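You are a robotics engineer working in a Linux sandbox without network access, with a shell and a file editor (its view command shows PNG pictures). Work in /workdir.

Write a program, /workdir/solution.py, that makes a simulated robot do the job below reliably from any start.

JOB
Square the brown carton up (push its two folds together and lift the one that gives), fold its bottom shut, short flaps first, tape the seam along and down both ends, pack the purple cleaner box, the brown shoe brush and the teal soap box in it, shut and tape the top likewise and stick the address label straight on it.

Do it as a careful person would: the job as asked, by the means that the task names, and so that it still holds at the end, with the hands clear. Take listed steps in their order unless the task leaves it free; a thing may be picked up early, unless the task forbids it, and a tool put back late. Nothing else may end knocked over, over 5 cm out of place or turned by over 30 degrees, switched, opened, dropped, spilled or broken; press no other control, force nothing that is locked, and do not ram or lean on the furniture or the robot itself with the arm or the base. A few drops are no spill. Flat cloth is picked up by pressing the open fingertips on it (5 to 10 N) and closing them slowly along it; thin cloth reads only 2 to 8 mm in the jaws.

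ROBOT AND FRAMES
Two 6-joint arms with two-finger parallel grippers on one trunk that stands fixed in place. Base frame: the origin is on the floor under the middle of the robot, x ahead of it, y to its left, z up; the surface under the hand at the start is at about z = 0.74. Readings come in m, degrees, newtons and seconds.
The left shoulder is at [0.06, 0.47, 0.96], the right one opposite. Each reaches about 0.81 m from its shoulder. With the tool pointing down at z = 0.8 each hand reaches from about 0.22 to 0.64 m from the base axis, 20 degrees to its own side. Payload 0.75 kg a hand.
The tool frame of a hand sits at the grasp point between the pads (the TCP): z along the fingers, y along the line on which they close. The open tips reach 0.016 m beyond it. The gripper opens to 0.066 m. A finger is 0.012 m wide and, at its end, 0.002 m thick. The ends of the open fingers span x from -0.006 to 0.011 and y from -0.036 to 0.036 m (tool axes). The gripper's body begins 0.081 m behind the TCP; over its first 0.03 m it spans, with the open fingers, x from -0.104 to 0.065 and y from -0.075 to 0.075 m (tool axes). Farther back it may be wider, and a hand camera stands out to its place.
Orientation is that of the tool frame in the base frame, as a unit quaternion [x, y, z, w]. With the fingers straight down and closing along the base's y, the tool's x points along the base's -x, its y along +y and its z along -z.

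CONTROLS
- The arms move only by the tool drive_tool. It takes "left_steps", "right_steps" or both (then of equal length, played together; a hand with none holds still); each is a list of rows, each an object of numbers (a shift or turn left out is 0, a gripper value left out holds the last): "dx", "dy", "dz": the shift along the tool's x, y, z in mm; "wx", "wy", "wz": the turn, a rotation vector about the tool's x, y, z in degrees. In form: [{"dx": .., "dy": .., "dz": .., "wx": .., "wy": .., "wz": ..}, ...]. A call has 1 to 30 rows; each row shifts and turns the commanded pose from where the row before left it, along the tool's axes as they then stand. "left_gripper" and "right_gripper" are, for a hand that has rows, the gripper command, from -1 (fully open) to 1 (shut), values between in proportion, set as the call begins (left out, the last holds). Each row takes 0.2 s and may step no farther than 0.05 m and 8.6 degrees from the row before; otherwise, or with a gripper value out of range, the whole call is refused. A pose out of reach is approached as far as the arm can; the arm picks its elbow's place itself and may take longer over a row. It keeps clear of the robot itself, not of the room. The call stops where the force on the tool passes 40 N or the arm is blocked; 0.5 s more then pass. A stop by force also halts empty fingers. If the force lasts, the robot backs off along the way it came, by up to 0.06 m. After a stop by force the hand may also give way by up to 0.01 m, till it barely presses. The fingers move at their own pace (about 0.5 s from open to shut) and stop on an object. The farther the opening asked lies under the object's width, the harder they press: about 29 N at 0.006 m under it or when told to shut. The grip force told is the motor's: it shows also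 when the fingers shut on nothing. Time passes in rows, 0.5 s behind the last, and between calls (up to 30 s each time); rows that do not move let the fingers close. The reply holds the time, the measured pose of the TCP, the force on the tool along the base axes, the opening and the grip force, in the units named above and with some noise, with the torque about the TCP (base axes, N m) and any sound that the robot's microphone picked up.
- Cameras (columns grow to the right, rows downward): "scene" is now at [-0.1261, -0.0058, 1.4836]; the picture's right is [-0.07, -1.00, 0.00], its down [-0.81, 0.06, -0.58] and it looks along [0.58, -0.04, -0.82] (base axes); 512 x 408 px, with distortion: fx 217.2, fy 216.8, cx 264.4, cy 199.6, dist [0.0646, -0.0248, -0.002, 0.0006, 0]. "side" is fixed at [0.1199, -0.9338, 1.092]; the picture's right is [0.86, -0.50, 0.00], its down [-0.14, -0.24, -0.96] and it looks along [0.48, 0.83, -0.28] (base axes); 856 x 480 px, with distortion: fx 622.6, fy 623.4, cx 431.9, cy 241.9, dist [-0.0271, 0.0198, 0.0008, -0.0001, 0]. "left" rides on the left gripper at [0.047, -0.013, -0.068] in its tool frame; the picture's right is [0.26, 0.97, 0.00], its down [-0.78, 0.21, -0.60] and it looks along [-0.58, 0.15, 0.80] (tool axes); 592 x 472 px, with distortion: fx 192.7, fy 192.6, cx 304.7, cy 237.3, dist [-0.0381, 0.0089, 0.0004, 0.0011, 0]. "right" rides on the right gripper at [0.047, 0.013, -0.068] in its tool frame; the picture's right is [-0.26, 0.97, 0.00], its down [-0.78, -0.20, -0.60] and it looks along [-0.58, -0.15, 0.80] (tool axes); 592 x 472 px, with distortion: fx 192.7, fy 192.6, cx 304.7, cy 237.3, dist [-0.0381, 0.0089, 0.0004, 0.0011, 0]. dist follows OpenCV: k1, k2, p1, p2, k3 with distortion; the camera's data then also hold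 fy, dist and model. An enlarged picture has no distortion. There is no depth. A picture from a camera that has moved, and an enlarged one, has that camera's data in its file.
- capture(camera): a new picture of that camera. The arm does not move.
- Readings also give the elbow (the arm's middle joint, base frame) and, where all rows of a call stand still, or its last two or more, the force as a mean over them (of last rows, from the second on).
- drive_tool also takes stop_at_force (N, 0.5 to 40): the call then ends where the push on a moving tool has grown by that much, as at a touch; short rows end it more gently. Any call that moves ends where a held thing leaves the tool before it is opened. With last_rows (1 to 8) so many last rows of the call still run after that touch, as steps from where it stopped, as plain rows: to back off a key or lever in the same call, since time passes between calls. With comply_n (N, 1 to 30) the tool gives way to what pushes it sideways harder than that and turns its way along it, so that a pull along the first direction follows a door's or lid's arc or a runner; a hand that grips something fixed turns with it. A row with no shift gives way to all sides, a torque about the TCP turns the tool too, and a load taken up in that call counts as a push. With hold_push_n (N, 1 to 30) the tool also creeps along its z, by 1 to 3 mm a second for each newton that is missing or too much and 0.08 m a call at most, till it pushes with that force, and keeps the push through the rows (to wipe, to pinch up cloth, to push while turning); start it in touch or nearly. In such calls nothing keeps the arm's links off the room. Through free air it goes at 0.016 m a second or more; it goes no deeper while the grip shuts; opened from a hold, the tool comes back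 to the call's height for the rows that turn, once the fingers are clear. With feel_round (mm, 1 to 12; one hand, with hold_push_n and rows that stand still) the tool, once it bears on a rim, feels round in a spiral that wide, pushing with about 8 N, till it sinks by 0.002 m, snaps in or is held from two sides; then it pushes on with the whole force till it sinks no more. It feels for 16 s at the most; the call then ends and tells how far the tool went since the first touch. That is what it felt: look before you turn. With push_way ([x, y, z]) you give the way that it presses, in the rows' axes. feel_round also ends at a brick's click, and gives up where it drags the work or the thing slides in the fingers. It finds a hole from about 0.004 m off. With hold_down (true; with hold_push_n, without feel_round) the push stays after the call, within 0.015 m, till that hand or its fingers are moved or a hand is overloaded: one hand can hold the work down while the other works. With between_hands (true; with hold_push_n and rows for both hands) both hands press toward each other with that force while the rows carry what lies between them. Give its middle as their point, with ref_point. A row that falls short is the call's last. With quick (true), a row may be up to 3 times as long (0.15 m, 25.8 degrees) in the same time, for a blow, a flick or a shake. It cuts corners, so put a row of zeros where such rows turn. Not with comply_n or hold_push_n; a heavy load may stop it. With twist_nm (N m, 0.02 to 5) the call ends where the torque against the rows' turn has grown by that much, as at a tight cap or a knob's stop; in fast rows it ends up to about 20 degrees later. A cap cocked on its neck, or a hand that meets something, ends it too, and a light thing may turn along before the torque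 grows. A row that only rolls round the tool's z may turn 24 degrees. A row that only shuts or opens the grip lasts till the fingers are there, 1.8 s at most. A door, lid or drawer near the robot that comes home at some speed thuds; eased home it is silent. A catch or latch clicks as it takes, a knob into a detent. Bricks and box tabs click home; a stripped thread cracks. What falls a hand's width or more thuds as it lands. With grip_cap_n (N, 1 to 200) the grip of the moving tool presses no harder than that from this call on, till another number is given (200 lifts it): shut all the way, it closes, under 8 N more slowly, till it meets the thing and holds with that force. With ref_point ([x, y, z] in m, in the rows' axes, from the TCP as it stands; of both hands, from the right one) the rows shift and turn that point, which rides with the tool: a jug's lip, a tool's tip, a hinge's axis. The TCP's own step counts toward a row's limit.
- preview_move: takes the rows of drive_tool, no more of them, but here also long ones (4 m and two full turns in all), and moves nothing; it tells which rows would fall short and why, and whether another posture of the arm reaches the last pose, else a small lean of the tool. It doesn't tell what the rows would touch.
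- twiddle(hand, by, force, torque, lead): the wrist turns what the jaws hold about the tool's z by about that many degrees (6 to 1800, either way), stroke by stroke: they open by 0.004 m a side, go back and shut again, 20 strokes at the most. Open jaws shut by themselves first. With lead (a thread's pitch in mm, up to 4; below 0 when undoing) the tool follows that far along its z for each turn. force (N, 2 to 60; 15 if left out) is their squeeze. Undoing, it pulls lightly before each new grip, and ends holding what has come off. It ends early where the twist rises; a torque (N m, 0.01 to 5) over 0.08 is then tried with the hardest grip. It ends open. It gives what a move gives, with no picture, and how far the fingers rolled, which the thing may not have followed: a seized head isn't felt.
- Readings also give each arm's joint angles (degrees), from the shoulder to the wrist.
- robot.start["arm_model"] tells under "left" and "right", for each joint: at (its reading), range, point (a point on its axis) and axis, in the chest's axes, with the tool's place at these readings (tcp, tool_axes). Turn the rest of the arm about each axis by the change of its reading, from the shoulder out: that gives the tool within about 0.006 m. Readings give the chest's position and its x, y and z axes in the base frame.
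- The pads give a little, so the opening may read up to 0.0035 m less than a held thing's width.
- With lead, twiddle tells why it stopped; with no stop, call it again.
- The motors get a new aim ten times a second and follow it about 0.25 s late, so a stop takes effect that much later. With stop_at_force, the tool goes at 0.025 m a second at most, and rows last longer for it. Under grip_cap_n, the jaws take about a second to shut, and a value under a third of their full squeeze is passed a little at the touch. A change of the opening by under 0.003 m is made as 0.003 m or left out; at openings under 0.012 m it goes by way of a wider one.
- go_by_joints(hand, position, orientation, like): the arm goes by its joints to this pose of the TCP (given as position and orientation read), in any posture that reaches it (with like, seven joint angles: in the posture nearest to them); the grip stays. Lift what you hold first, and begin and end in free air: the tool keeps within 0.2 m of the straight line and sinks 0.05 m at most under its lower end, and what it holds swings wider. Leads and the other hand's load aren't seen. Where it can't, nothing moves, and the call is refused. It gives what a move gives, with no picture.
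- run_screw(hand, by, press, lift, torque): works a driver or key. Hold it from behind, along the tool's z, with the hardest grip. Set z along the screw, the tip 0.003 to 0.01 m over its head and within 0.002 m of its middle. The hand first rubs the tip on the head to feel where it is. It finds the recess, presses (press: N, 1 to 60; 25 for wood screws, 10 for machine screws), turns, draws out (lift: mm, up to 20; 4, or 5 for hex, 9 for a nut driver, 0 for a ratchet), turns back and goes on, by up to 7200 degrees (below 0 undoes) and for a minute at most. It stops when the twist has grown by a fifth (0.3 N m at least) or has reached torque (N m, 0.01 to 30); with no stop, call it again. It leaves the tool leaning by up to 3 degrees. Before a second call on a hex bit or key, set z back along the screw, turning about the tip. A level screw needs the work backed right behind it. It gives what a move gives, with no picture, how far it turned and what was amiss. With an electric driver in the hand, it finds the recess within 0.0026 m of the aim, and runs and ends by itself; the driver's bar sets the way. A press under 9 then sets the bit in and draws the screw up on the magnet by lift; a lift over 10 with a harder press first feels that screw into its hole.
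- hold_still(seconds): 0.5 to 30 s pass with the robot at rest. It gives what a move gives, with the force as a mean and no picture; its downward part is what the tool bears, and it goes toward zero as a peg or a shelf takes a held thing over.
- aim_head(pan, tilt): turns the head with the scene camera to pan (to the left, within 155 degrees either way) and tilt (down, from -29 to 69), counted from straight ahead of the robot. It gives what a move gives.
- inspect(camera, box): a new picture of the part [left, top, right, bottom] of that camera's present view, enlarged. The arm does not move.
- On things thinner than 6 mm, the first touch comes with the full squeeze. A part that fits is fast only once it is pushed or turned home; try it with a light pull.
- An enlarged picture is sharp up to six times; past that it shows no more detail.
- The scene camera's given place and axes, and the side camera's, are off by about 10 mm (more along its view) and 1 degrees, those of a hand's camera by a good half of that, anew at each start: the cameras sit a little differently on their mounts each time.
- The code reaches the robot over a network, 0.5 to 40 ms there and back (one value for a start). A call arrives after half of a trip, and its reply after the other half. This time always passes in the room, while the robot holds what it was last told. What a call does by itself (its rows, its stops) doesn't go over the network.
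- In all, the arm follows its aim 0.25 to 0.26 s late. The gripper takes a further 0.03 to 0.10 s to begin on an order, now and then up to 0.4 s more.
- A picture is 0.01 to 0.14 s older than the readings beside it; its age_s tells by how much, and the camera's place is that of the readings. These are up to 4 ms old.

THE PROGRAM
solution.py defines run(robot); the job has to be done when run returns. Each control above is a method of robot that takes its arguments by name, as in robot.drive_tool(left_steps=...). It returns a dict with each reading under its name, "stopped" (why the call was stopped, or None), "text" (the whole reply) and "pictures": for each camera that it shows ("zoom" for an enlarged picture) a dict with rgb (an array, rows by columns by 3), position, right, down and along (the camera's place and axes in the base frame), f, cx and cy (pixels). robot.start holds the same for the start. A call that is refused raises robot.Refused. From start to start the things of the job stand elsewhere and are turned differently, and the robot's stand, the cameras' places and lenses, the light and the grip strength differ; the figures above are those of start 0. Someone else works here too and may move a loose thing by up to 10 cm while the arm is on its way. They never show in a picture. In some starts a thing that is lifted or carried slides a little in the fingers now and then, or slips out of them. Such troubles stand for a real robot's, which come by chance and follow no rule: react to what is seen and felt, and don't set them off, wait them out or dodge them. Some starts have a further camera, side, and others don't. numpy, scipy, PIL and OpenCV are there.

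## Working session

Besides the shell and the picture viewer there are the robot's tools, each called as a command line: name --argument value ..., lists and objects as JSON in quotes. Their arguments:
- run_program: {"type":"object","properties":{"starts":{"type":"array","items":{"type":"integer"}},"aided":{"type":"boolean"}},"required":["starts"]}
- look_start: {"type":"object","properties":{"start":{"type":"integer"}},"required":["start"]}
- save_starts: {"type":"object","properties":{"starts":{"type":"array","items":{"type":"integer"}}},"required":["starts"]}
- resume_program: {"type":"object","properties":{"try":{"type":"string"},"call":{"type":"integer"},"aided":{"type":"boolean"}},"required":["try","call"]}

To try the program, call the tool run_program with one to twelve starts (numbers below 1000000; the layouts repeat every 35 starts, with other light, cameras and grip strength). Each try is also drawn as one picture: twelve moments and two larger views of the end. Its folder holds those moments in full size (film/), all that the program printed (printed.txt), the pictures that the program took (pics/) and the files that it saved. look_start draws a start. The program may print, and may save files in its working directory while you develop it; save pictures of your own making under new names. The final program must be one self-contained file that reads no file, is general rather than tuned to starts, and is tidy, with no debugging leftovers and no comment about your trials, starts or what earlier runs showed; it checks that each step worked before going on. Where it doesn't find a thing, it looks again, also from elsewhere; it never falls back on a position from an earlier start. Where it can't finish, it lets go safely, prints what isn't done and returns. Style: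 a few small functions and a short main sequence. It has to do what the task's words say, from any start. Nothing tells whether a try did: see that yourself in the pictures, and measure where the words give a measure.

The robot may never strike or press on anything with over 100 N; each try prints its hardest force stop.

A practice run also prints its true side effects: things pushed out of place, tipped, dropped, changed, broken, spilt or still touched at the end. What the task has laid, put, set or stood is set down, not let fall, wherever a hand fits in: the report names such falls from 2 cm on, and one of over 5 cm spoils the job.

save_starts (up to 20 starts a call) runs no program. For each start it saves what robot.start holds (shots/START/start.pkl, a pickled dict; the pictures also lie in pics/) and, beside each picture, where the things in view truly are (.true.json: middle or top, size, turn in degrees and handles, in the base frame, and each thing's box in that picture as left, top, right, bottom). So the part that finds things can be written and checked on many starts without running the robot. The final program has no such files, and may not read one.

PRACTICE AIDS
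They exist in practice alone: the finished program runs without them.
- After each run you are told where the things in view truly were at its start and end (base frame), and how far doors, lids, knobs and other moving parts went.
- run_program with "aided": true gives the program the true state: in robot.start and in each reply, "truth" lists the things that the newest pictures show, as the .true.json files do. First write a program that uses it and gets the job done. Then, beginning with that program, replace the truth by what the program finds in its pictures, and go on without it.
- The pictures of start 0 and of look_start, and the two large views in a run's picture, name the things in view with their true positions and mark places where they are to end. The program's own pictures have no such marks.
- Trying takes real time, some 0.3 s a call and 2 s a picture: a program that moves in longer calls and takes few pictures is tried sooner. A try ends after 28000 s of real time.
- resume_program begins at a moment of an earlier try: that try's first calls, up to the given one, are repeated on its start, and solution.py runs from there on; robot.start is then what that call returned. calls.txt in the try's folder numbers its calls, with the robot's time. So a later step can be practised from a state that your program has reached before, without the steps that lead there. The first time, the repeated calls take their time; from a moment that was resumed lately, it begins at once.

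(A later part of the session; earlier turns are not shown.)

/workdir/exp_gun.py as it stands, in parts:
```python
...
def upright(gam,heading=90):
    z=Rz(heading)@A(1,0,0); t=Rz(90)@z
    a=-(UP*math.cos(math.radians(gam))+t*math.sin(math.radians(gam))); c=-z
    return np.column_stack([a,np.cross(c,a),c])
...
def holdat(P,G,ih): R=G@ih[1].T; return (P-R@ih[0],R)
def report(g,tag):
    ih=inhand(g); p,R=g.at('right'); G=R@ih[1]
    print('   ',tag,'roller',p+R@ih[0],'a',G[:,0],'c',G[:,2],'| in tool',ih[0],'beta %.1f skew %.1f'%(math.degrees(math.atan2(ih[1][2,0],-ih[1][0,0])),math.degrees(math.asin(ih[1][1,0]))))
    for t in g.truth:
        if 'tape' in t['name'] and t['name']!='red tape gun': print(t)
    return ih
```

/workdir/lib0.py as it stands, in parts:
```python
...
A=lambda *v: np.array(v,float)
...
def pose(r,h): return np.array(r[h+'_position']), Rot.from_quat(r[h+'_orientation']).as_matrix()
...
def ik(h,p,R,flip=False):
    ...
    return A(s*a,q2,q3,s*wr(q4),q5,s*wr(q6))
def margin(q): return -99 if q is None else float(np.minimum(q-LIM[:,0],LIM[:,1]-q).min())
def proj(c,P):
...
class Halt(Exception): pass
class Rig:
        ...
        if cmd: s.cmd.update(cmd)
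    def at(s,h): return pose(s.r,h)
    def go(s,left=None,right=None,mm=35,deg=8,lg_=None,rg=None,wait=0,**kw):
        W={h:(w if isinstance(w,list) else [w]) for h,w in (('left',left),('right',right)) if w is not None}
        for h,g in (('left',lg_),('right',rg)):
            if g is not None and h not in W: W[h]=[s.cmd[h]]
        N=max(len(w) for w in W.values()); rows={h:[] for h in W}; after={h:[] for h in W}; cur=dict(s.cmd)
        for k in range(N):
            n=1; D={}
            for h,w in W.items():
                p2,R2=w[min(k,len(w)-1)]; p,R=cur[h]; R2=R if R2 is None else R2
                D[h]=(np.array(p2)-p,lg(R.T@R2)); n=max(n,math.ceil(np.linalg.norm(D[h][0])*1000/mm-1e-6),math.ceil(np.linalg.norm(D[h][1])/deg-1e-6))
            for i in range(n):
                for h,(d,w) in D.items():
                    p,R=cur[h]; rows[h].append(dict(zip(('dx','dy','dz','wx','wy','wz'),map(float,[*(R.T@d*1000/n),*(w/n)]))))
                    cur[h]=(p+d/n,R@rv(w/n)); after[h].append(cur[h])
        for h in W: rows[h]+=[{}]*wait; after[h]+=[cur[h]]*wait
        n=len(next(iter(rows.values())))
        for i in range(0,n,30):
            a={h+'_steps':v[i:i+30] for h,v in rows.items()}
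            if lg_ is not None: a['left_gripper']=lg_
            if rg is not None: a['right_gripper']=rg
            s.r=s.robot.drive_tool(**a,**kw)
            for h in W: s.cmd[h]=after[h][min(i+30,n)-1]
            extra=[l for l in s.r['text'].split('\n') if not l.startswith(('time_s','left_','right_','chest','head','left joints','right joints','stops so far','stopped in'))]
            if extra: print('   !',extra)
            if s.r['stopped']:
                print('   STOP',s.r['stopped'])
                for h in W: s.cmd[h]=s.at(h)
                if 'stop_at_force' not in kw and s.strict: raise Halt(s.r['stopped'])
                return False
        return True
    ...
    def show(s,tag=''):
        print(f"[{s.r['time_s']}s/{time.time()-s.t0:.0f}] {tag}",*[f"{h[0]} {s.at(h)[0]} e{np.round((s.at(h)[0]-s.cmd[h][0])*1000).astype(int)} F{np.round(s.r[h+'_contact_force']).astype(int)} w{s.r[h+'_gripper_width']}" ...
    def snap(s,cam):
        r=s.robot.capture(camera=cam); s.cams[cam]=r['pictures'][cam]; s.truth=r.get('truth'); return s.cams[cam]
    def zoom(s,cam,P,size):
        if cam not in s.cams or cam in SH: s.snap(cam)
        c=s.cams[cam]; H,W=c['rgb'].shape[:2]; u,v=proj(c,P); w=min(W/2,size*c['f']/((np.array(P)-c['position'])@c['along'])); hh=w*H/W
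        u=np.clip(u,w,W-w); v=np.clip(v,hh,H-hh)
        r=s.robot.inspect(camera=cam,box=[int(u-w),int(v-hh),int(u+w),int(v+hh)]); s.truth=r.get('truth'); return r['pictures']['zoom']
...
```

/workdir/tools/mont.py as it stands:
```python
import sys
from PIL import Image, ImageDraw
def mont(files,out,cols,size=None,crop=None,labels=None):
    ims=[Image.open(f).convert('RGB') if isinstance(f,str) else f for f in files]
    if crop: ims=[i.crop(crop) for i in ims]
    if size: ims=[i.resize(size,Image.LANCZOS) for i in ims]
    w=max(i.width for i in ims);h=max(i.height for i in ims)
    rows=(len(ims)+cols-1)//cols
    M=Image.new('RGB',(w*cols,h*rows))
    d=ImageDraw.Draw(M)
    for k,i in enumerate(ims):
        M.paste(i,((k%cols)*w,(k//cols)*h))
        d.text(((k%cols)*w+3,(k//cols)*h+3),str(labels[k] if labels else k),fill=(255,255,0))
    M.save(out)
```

resume_program --try "011_start5" --call 23 --aided true

```text
start 5: the program ran to its end; ended at 36 s after 20 calls; force stops 0; side effects: pk gun is still touched; picture: runs/012_start5/film.png
truly, at the start (base frame, m): brown carton middle [0.474, -0.001, 0.742], turned -88.0 degrees; purple cleaner box middle [0.288, 0.168, 0.761], turned -93.0 degrees; brown carton inside top [0.434, -0.002, 0.818], turned -88.0 degrees; brown shoe brush middle [0.436, 0.203, 0.756], turned -80.0 degrees; teal soap box middle [0.297, 0.042, 0.754], turned -168.0 degrees; address label middle [0.595, 0.175, 0.815], turned -94.0 degrees; brown carton front bottom flap middle [0.39, -0.003, 0.742], turned to 0.0 degrees (shut 90.0, open 0.0); brown carton back bottom flap middle [0.394, -0.153, 0.751], turned to 0.0 degrees (shut 90.0, open 0.0); brown carton left bottom flap middle [0.393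, 0.032, 0.748], turned to 0.0 degrees (shut 90.0, open 0.0); brown carton left wall middle [0.473, 0.034, 0.748], turned to 2.0 degrees (shut 90.0, open 0.0); brown carton back wall middle [0.478, -0.151, 0.751], turned to 178.0 degrees (shut 90.0, open 0.0); label feeder middle [0.633, 0.172, 0.777], turned -94.0 degrees; brown carton left top flap middle [0.553, 0.036, 0.748], turned to 0.0 degrees (shut 90.0, open 0.0); brown carton front top flap middle [0.557, 0.001, 0.742], turned to 0.0 degrees (shut 90.0, open 0.0); brown carton back top flap middle [0.561, -0.149, 0.751], turned to 0.0 degrees (shut 90.0, open 0.0); folded teal t-shirt middle [0.428, 0.513, 0.771], turned -89.0 degrees
truly, at the end (base frame, m): brown carton middle [0.474, -0.001, 0.742], turned -88.0 degrees; purple cleaner box middle [0.288, 0.168, 0.761], turned -93.0 degrees; brown carton inside top [0.434, -0.002, 0.818], turned -88.0 degrees; brown shoe brush middle [0.436, 0.203, 0.756], turned -80.0 degrees; teal soap box middle [0.297, 0.042, 0.754], turned -168.0 degrees; address label middle [0.595, 0.175, 0.815], turned -94.0 degrees; red tape gun middle [0.405, -0.129, 0.949], turned -2.0 degrees; brown carton left bottom flap middle [0.393, 0.032, 0.748], turned to 0.0 degrees (shut 90.0, open 0.0); brown carton left wall middle [0.473, 0.034, 0.748], turned to 2.0 degrees (shut 90.0, open 0.0); brown carton front bottom flap middle [0.39, -0.003, 0.742], turned to -0.0 degrees (shut 90.0, open 0.0); brown carton left top flap middle [0.553, 0.036, 0.748], turned to 0.0 degrees (shut 90.0, open 0.0); brown carton front top flap middle [0.557, 0.001, 0.742], turned to 0.0 degrees (shut 90.0, open 0.0); label feeder middle [0.633, 0.172, 0.777], turned -94.0 degrees; brown carton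 back bottom flap middle [0.394, -0.153, 0.751], turned to 0.0 degrees (shut 90.0, open 0.0); brown carton right bottom flap middle [0.399, -0.188, 0.744], turned to 0.0 degrees (shut 90.0, open 0.0); brown carton back wall middle [0.478, -0.151, 0.751], turned to 178.0 degrees (shut 90.0, open 0.0)
truly, parts that move: brown carton front bottom flap turns from 90 (shut) to 0 (open) degrees: 0 at the start, 0 to 0 on the way, -0 at the end; brown carton back bottom flap turns from 90 (shut) to 0 (open) degrees: 0 at the start, 0 to 0 on the way, 0 at the end; brown carton left bottom flap turns from 90 (shut) to 0 (open) degrees: 0 at the start, 0 to 0 on the way, 0 at the end; brown carton left wall turns from 90 (shut) to 0 (open) degrees: 2 at the start, 2 to 2 on the way, 2 at the end; brown carton back wall turns from 90 (shut) to 0 (open) degrees: 178 at the start, 178 to 178 on the way, 178 at the end; brown carton left top flap turns from 90 (shut) to 0 (open) degrees: 0 at the start, 0 to 0 on the way, 0 at the end; brown carton front top flap turns from 90 (shut) to 0 (open) degrees: 0 at the start, 0 to 0 on the way, 0 at the end; brown carton back top flap turns from 90 (shut) to 0 (open) degrees: 0 at the start, 0 to 0.1 on the way, 0.1 at the end
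    start roller [0.488 0.001 0.886] a [ 0.203  0.375 -0.904] c [ 0.143 -0.925 -0.352] | in tool [-0.067 -0.046  0.205] beta 70.1 skew -3.5
[ 39.998  14.625  86.566  -2.242  44.575 126.004]
[28.6s/14] above l [0.403 0.12  0.871] e[ 3  0 11] F[ 2 -1  4] w0.0661 r [ 0.478 -0.126  1.013] e[  2   9 -16] F[11 10 -5] w0.0217
    above roller [ 0.544 -0.119  0.802] a [ 0.435  0.    -0.9  ] c [-0.001 -1.    -0.001] | in tool [-0.068 -0.042  0.206] beta 69.8 skew -2.7
[30.4s/20] press l [0.403 0.12  0.871] e[ 3  0 11] F[0 0 4] w0.0661 r [ 0.474 -0.129  0.99 ] e[0 7 7] F[1 2 2] w0.0217
    press roller [ 0.539 -0.117  0.78 ] a [ 0.427  0.023 -0.904] c [ 0.002 -1.    -0.025] | in tool [-0.067 -0.043  0.205] beta 70.2 skew -2.8
[32.0s/24] drag l [0.403 0.12  0.87 ] e[ 3  0 10] F[1 0 3] w0.0661 r [ 0.439 -0.129  0.976] e[ 4  7 -7] F[14 10 -1] w0.0217
    drag roller [ 0.501 -0.123  0.764] a [ 0.42   0.    -0.908] c [-0.002 -1.    -0.001] | in tool [-0.068 -0.042  0.205] beta 69.9 skew -2.6
[34.2s/31] drag l [0.403 0.12  0.87 ] e[ 3  0 10] F[2 0 4] w0.0661 r [ 0.378 -0.129  0.975] e[ 3  7 -8] F[11 12 -2] w0.0217
    drag roller [ 0.442 -0.126  0.764] a [ 0.42  -0.01  -0.908] c [-0.006 -1.     0.009] | in tool [-0.071 -0.041  0.204] beta 69.5 skew -2.7
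[36.2s/36] lift l [0.402 0.12  0.87 ] e[ 2  0 10] F[ 0 -1  3] w0.0661 r [ 0.355 -0.132  1.011] e[  1   4 -17] F[  2   1 -13] w0.0217
    lift roller [ 0.418 -0.134  0.799] a [ 0.414 -0.032 -0.91 ] c [-0.013 -0.999  0.029] | in tool [-0.072 -0.039  0.204] beta 69.0 skew -2.2
```

```bash
cd /workdir; python3 -c "
import sys,glob; sys.path.insert(0,'tools')
from mont import mont
z=sorted(glob.glob('runs/012_start5/pics/*zoom.png')); l=sorted(glob.glob('runs/012_start5/pics/*left.png'))
mont([z[0],z[3],z[4],l[-5],l[-2],l[-1]],'view/m1.png',3)
"; head -5 runs/012_start5/calls.txt; tail -3 runs/012_start5/calls.txt
```

```text
1 1.3 s aim_head
2 3.8 s drive_tool
3 5.0 s drive_tool
4 5.7 s drive_tool
5 6.5 s drive_tool
41 36.2 s drive_tool
42 36.2 s capture
43 36.3 s inspect
```

View /workdir/view/m1.png

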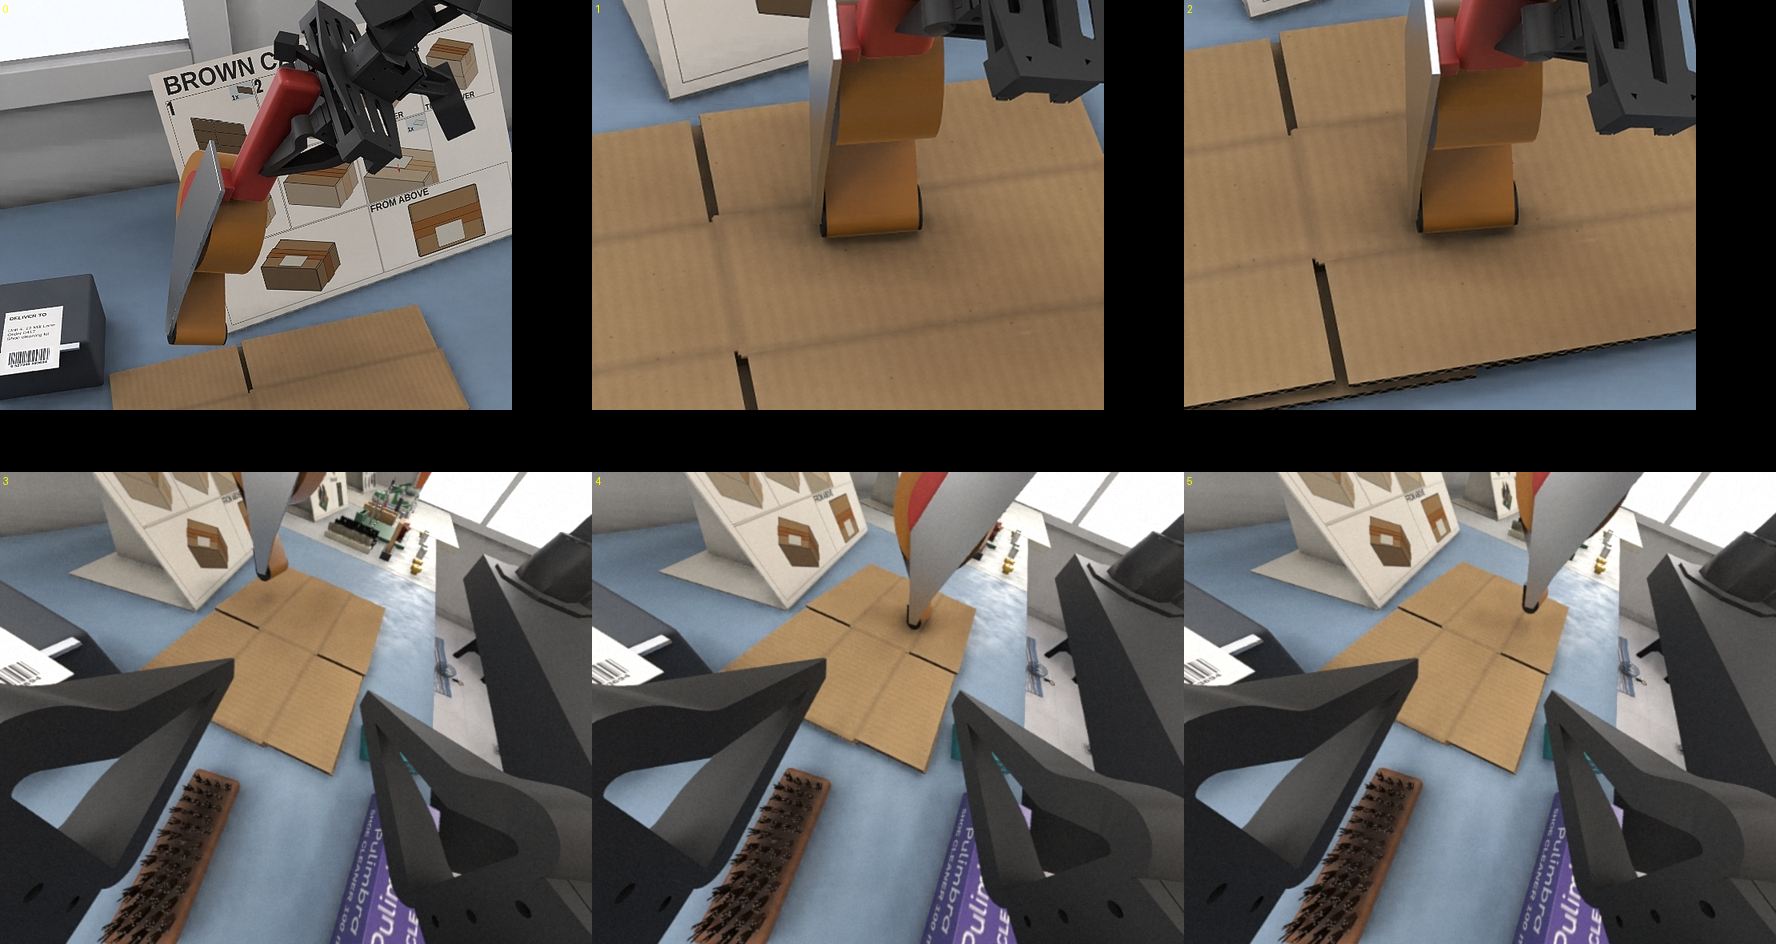

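```bash
cd /workdir; cat > solution.py <<'E'
import sys
sys.path.insert(0,'/workdir')
from exp_gun import *
@guard
def run(robot):
    g=Rig(robot); g.watch=[]
    g.snap('scene'); ih=report(g,'start')
    def look(t,P):
        g.show(t); g.zoom('side',P+A(.02,0,.03),.15); g.snap('left'); report(g,t)
    def to(x,z,gam,tag,**k):
        P=A(x,-.12,z); p,R=holdat(P,upright(gam),ih); g.go(right=(p,R),**k)
        if tag: look(tag,P)
    to(.56,.80,45,None)
    to(.56,.735,45,'press',mm=8)
    to(.52,.735,45,'drag',mm=8)
    to(.47,.735,45,'drag',mm=8)
    to(.43,.735,65,'drag',mm=8,deg=3)
    to(.42,.81,65,'lift',mm=8)
E
```

```text
(no output)
```

resume_program --try "012_start5" --call 43 --aided true

```text
start 5: the program ran to its end; ended at 45 s after 18 calls; force stops 0; side effects: pk gun is still touched; picture: runs/013_start5/film.png
truly, at the start (base frame, m): brown carton middle [0.474, -0.001, 0.742], turned -88.0 degrees; purple cleaner box middle [0.288, 0.168, 0.761], turned -93.0 degrees; brown carton inside top [0.434, -0.002, 0.818], turned -88.0 degrees; brown shoe brush middle [0.436, 0.203, 0.756], turned -80.0 degrees; teal soap box middle [0.297, 0.042, 0.754], turned -168.0 degrees; address label middle [0.595, 0.175, 0.815], turned -94.0 degrees; brown carton front bottom flap middle [0.39, -0.003, 0.742], turned to 0.0 degrees (shut 90.0, open 0.0); brown carton back bottom flap middle [0.394, -0.153, 0.751], turned to 0.0 degrees (shut 90.0, open 0.0); brown carton left bottom flap middle [0.393, 0.032, 0.748], turned to 0.0 degrees (shut 90.0, open 0.0); brown carton left wall middle [0.473, 0.034, 0.748], turned to 2.0 degrees (shut 90.0, open 0.0); brown carton back wall middle [0.478, -0.151, 0.751], turned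 to 178.0 degrees (shut 90.0, open 0.0); label feeder middle [0.633, 0.172, 0.777], turned -94.0 degrees; brown carton left top flap middle [0.553, 0.036, 0.748], turned to 0.0 degrees (shut 90.0, open 0.0); brown carton front top flap middle [0.557, 0.001, 0.742], turned to 0.0 degrees (shut 90.0, open 0.0); brown carton back top flap middle [0.561, -0.149, 0.751], turned to 0.0 degrees (shut 90.0, open 0.0); folded teal t-shirt middle [0.428, 0.513, 0.771], turned -89.0 degrees
truly, at the end (base frame, m): brown carton middle [0.474, -0.001, 0.742], turned -88.0 degrees; purple cleaner box middle [0.288, 0.168, 0.761], turned -93.0 degrees; brown carton inside top [0.434, -0.002, 0.818], turned -88.0 degrees; brown shoe brush middle [0.436, 0.203, 0.756], turned -80.0 degrees; teal soap box middle [0.297, 0.042, 0.754], turned -168.0 degrees; address label middle [0.595, 0.175, 0.815], turned -94.0 degrees; red tape gun middle [0.483, -0.117, 1.003], turned 2.0 degrees; brown carton left bottom flap middle [0.393, 0.032, 0.748], turned to 0.0 degrees (shut 90.0, open 0.0); brown carton left wall middle [0.473, 0.034, 0.748], turned to 2.0 degrees (shut 90.0, open 0.0); brown carton front bottom flap middle [0.39, -0.003, 0.742], turned to -0.0 degrees (shut 90.0, open 0.0); brown carton left top flap middle [0.553, 0.036, 0.748], turned to 0.0 degrees (shut 90.0, open 0.0); brown carton front top flap middle [0.557, 0.001, 0.742], turned to 0.0 degrees (shut 90.0, open 0.0); label feeder middle [0.633, 0.172, 0.777], turned -94.0 degrees; brown carton back bottom flap middle [0.394, -0.153, 0.751], turned to 0.0 degrees (shut 90.0, open 0.0); brown carton back wall middle [0.478, -0.151, 0.751], turned to 178.0 degrees (shut 90.0, open 0.0); brown carton back top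 flap middle [0.561, -0.149, 0.751], turned to 0.1 degrees (shut 90.0, open 0.0)
truly, parts that move: brown carton front bottom flap turns from 90 (shut) to 0 (open) degrees: 0 at the start, 0 to 0 on the way, -0 at the end; brown carton back bottom flap turns from 90 (shut) to 0 (open) degrees: 0 at the start, 0 to 0 on the way, 0 at the end; brown carton left bottom flap turns from 90 (shut) to 0 (open) degrees: 0 at the start, 0 to 0 on the way, 0 at the end; brown carton left wall turns from 90 (shut) to 0 (open) degrees: 2 at the start, 2 to 2 on the way, 2 at the end; brown carton back wall turns from 90 (shut) to 0 (open) degrees: 178 at the start, 178 to 178 on the way, 178 at the end; brown carton left top flap turns from 90 (shut) to 0 (open) degrees: 0 at the start, 0 to 0 on the way, 0 at the end; brown carton front top flap turns from 90 (shut) to 0 (open) degrees: 0 at the start, 0 to 0 on the way, 0 at the end; brown carton back top flap turns from 90 (shut) to 0 (open) degrees: 0 at the start, 0 to 0.1 on the way, 0.1 at the end
    start roller [ 0.418 -0.134  0.799] a [ 0.414 -0.032 -0.91 ] c [-0.012 -0.999  0.03 ] | in tool [-0.072 -0.039  0.205] beta 69.0 skew -2.2
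   ! ['right hand out of reach, approached as far as the arm can: row 2 (row 2: joint 6 at its end (1 is at the shoulder); short by 0.01 m and 1.0 degrees)']
[38.5s/5] press l [0.402 0.12  0.869] e[0 0 0] F[-1 -1  2] w0.0661 r [ 0.429 -0.122  0.996] e[ 1  4 84] F[-2 -2  0] w0.0217
    press roller [ 0.568 -0.109  0.824] a [ 0.728  0.033 -0.685] c [ 0.022 -0.999 -0.025] | in tool [-0.072 -0.037  0.206] beta 69.2 skew -2.1
   ! ['right hand out of reach, approached as far as the arm can: row 3 (row 3: joint 6 at its end (1 is at the shoulder); short by 0.01 m and 1.0 degrees)']
[39.8s/10] drag l [0.402 0.12  0.869] e[0 0 0] F[0 0 4] w0.0661 r [ 0.417 -0.122  0.983] e[30  3 72] F[10 10 -4] w0.0217
    drag roller [ 0.552 -0.113  0.809] a [ 0.712  0.018 -0.702] c [ 0.026 -1.     0.001] | in tool [-0.072 -0.037  0.206] beta 69.1 skew -2.1
   ! ['right hand out of reach, approached as far as the arm can: row 3 (row 3: joint 6 at its end (1 is at the shoulder); short by 0.008 m and 1.0 degrees)']
[41.0s/14] drag l [0.402 0.12  0.869] e[ 0  0 -1] F[0 0 3] w0.0661 r [ 0.404 -0.124  0.981] e[67  2 70] F[11 11 -7] w0.0217
    drag roller [ 0.539 -0.114  0.805] a [ 0.708  0.027 -0.706] c [ 0.04  -0.999  0.002] | in tool [-0.071 -0.036  0.207] beta 69.8 skew -1.6
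   ! ['right hand out of reach, approached as far as the arm can: row 1 (row 1: joint 6 at its end (1 is at the shoulder); short by 0.007 m and 1.0 degrees)']
[41.8s/17] drag l [0.402 0.12  0.869] e[ 0  0 -1] F[0 0 3] w0.0661 r [ 0.403 -0.124  0.981] e[158   2 126] F[12 12 -5] w0.0217
    drag roller [ 0.538 -0.114  0.806] a [ 0.712  0.026 -0.702] c [ 0.04  -0.999  0.003] | in tool [-0.071 -0.034  0.207] beta 69.7 skew -1.2
[44.5s/24] lift l [0.402 0.12  0.869] e[ 0  0 -1] F[0 1 3] w0.0661 r [ 0.415 -0.124  1.046] e[180   2 116] F[  2   2 -14] w0.0217
    lift roller [ 0.543 -0.115  0.865] a [ 0.685  0.018 -0.728] c [ 0.024 -1.    -0.002] | in tool [-0.071 -0.039  0.206] beta 69.7 skew -2.1
```

```bash
cd /workdir
python3 - <<'E'
s=open('lib0.py').read()
s=s.replace("def margin(q)","""def near(h,p,R,q0):
    best=None
    for fl in (False,True):
        q=ik(h,p,R,fl)
        if q is None: return None
        for j in (3,5): q[j]=q0[j]+(q[j]-q0[j]+180)%360-180
        if best is None or np.abs(q-q0).sum()<np.abs(best-q0).sum(): best=q
    return best
def margin(q)""")
s=s.replace("        for h in W: rows[h]+=","""        for h in W:
            q=s.q(h)
            for k,(p,R) in enumerate(after[h]):
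                q=near(h,p,R,q)
                if margin(q)<1: raise Halt(f'IK {h} row {k}/{len(after[h])} {q} {p}')
        for h in W: rows[h]+=""")
s=s.replace("    def at(s,h)","    def q(s,h): return np.delete(np.array(s.r[h+'_joint angles']),2)\n    def at(s,h)")
s=s.replace("            if extra: print('   !',extra)\n","            if extra: print('   !',extra)\n            if 'out of reach' in s.r['text']: raise Halt('reach')\n")
open('lib0.py','w').write(s)
s=open('solution.py').read()
s=s.replace("P=A(x,-.12,z); p,R=holdat(P,upright(gam),ih)","P=A(.47,x,z); p,R=holdat(P,upright(gam,180),ih)").replace("P+A(.02,0,.03)","P+A(0,.02,.03)")
s=s[:s.index("    to(.56,.80")]+'''    to(-.08,.81,45,None)
    to(-.08,.735,45,'press',mm=8)
    to(-.12,.735,45,'drag',mm=8)
    to(-.17,.735,45,'drag',mm=8)
    to(-.21,.735,65,'drag',mm=8,deg=3)
    to(-.22,.81,65,'lift',mm=8)
'''
s=s.replace("g.zoom('side',P","g.zoom('scene',P").replace("g.snap('left'); ","")
open('solution.py','w').write(s)
E
```

```text
(no output)
```

resume_program --try "012_start5" --call 43 --aided true

```text
start 5: the program ran to its end; ended at 52 s after 12 calls; force stops 0; side effects: pk gun is still touched; picture: runs/014_start5/film.png
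truly, at the start (base frame, m): brown carton middle [0.474, -0.001, 0.742], turned -88.0 degrees; purple cleaner box middle [0.288, 0.168, 0.761], turned -93.0 degrees; brown carton inside top [0.434, -0.002, 0.818], turned -88.0 degrees; brown shoe brush middle [0.436, 0.203, 0.756], turned -80.0 degrees; teal soap box middle [0.297, 0.042, 0.754], turned -168.0 degrees; address label middle [0.595, 0.175, 0.815], turned -94.0 degrees; brown carton front bottom flap middle [0.39, -0.003, 0.742], turned to 0.0 degrees (shut 90.0, open 0.0); brown carton back bottom flap middle [0.394, -0.153, 0.751], turned to 0.0 degrees (shut 90.0, open 0.0); brown carton left bottom flap middle [0.393, 0.032, 0.748], turned to 0.0 degrees (shut 90.0, open 0.0); brown carton left wall middle [0.473, 0.034, 0.748], turned to 2.0 degrees (shut 90.0, open 0.0); brown carton back wall middle [0.478, -0.151, 0.751], turned to 178.0 degrees (shut 90.0, open 0.0); label feeder middle [0.633, 0.172, 0.777], turned -94.0 degrees; brown carton left top flap middle [0.553, 0.036, 0.748], turned to 0.0 degrees (shut 90.0, open 0.0); brown carton front top flap middle [0.557, 0.001, 0.742], turned to 0.0 degrees (shut 90.0, open 0.0); brown carton back top flap middle [0.561, -0.149, 0.751], turned to 0.0 degrees (shut 90.0, open 0.0); folded teal t-shirt middle [0.428, 0.513, 0.771], turned -89.0 degrees
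truly, at the end (base frame, m): brown carton middle [0.474, -0.001, 0.742], turned -88.0 degrees; purple cleaner box middle [0.288, 0.168, 0.761], turned -93.0 degrees; brown carton inside top [0.434, -0.002, 0.818], turned -88.0 degrees; brown shoe brush middle [0.436, 0.203, 0.756], turned -80.0 degrees; teal soap box middle [0.297, 0.042, 0.754], turned -168.0 degrees; address label middle [0.595, 0.175, 0.815], turned -94.0 degrees; red tape gun middle [0.462, -0.325, 0.914], turned 96.0 degrees; brown carton left bottom flap middle [0.393, 0.032, 0.748], turned to 0.0 degrees (shut 90.0, open 0.0); brown carton left wall middle [0.473, 0.034, 0.748], turned to 2.0 degrees (shut 90.0, open 0.0); brown carton front bottom flap middle [0.39, -0.003, 0.742], turned to 0.0 degrees (shut 90.0, open 0.0); brown carton left top flap middle [0.553, 0.036, 0.748], turned to 0.0 degrees (shut 90.0, open 0.0); brown carton front top flap middle [0.557, 0.001, 0.742], turned to 0.0 degrees (shut 90.0, open 0.0); label feeder middle [0.633, 0.172, 0.777], turned -94.0 degrees; cream sole brush middle [0.538, -0.585, 0.758], turned -90.0 degrees; red toe brush middle [0.404, -0.635, 0.786], turned -90.0 degrees; brown carton right bottom flap middle [0.399, -0.188, 0.744], turned to 0.0 degrees (shut 90.0, open 0.0)
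truly, parts that move: brown carton front bottom flap turns from 90 (shut) to 0 (open) degrees: 0 at the start, 0 to 0 on the way, 0 at the end; brown carton back bottom flap turns from 90 (shut) to 0 (open) degrees: 0 at the start, 0 to 0 on the way, 0 at the end; brown carton left bottom flap turns from 90 (shut) to 0 (open) degrees: 0 at the start, 0 to 0 on the way, 0 at the end; brown carton left wall turns from 90 (shut) to 0 (open) degrees: 2 at the start, 2 to 2 on the way, 2 at the end; brown carton back wall turns from 90 (shut) to 0 (open) degrees: 178 at the start, 178 to 178 on the way, 178 at the end; brown carton left top flap turns from 90 (shut) to 0 (open) degrees: 0 at the start, 0 to 0 on the way, 0 at the end; brown carton front top flap turns from 90 (shut) to 0 (open) degrees: 0 at the start, 0 to 0 on the way, 0 at the end; brown carton back top flap turns from 90 (shut) to 0 (open) degrees: 0 at the start, 0 to 0.1 on the way, 0.1 at the end
    start roller [ 0.418 -0.134  0.799] a [ 0.414 -0.032 -0.91 ] c [-0.012 -0.999  0.03 ] | in tool [-0.072 -0.039  0.205] beta 69.0 skew -2.2
[42.0s/11] press l [0.402 0.12  0.869] e[ 0  0 -1] F[-1  0  3] w0.0661 r [ 0.481 -0.208  0.936] e[ 5  5 25] F[4 0 4] w0.0217
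    press roller [ 0.462 -0.079  0.764] a [-0.047  0.718 -0.695] c [ 0.998  0.058 -0.008] | in tool [-0.052 -0.045  0.204] beta 73.0 skew -3.3
[43.6s/15] drag l [0.402 0.12  0.869] e[-1  0 -1] F[-1  0  3] w0.0661 r [ 0.482 -0.24   0.928] e[ 6 12 17] F[14  4  0] w0.0217
    drag roller [ 0.46  -0.1    0.765] a [-0.059  0.758 -0.649] c [ 0.998  0.064 -0.016] | in tool [-0.052 -0.038  0.206] beta 73.1 skew -1.3
[45.6s/21] drag l [0.402 0.12  0.869] e[-1  0 -1] F[0 0 3] w0.0661 r [ 0.482 -0.291  0.924] e[ 6 12 13] F[16  3 -1] w0.0217
    drag roller [ 0.462 -0.147  0.763] a [-0.048  0.771 -0.634] c [ 0.999  0.054 -0.01 ] | in tool [-0.055 -0.034  0.207] beta 72.3 skew -0.4
[49.0s/28] drag l [0.402 0.12  0.869] e[-1  0 -1] F[-1  1  3] w0.0661 r [ 0.48  -0.384  0.87 ] e[ 5 11 14] F[-15   4   1] w0.0217
    drag roller [ 0.459 -0.198  0.761] a [-0.059  0.924 -0.378] c [0.998 0.065 0.001] | in tool [-0.054 -0.034  0.207] beta 72.6 skew -1.1
[51.5s/34] lift l [0.402 0.12  0.869] e[-1  0 -1] F[-2  0  2] w0.0661 r [ 0.478 -0.399  0.923] e[ 2  6 -7] F[  0   1 -12] w0.0217
    lift roller [ 0.451 -0.214  0.814] a [-0.078  0.922 -0.378] c [ 0.997  0.066 -0.044] | in tool [-0.055 -0.037  0.206] beta 72.5 skew -1.8
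```

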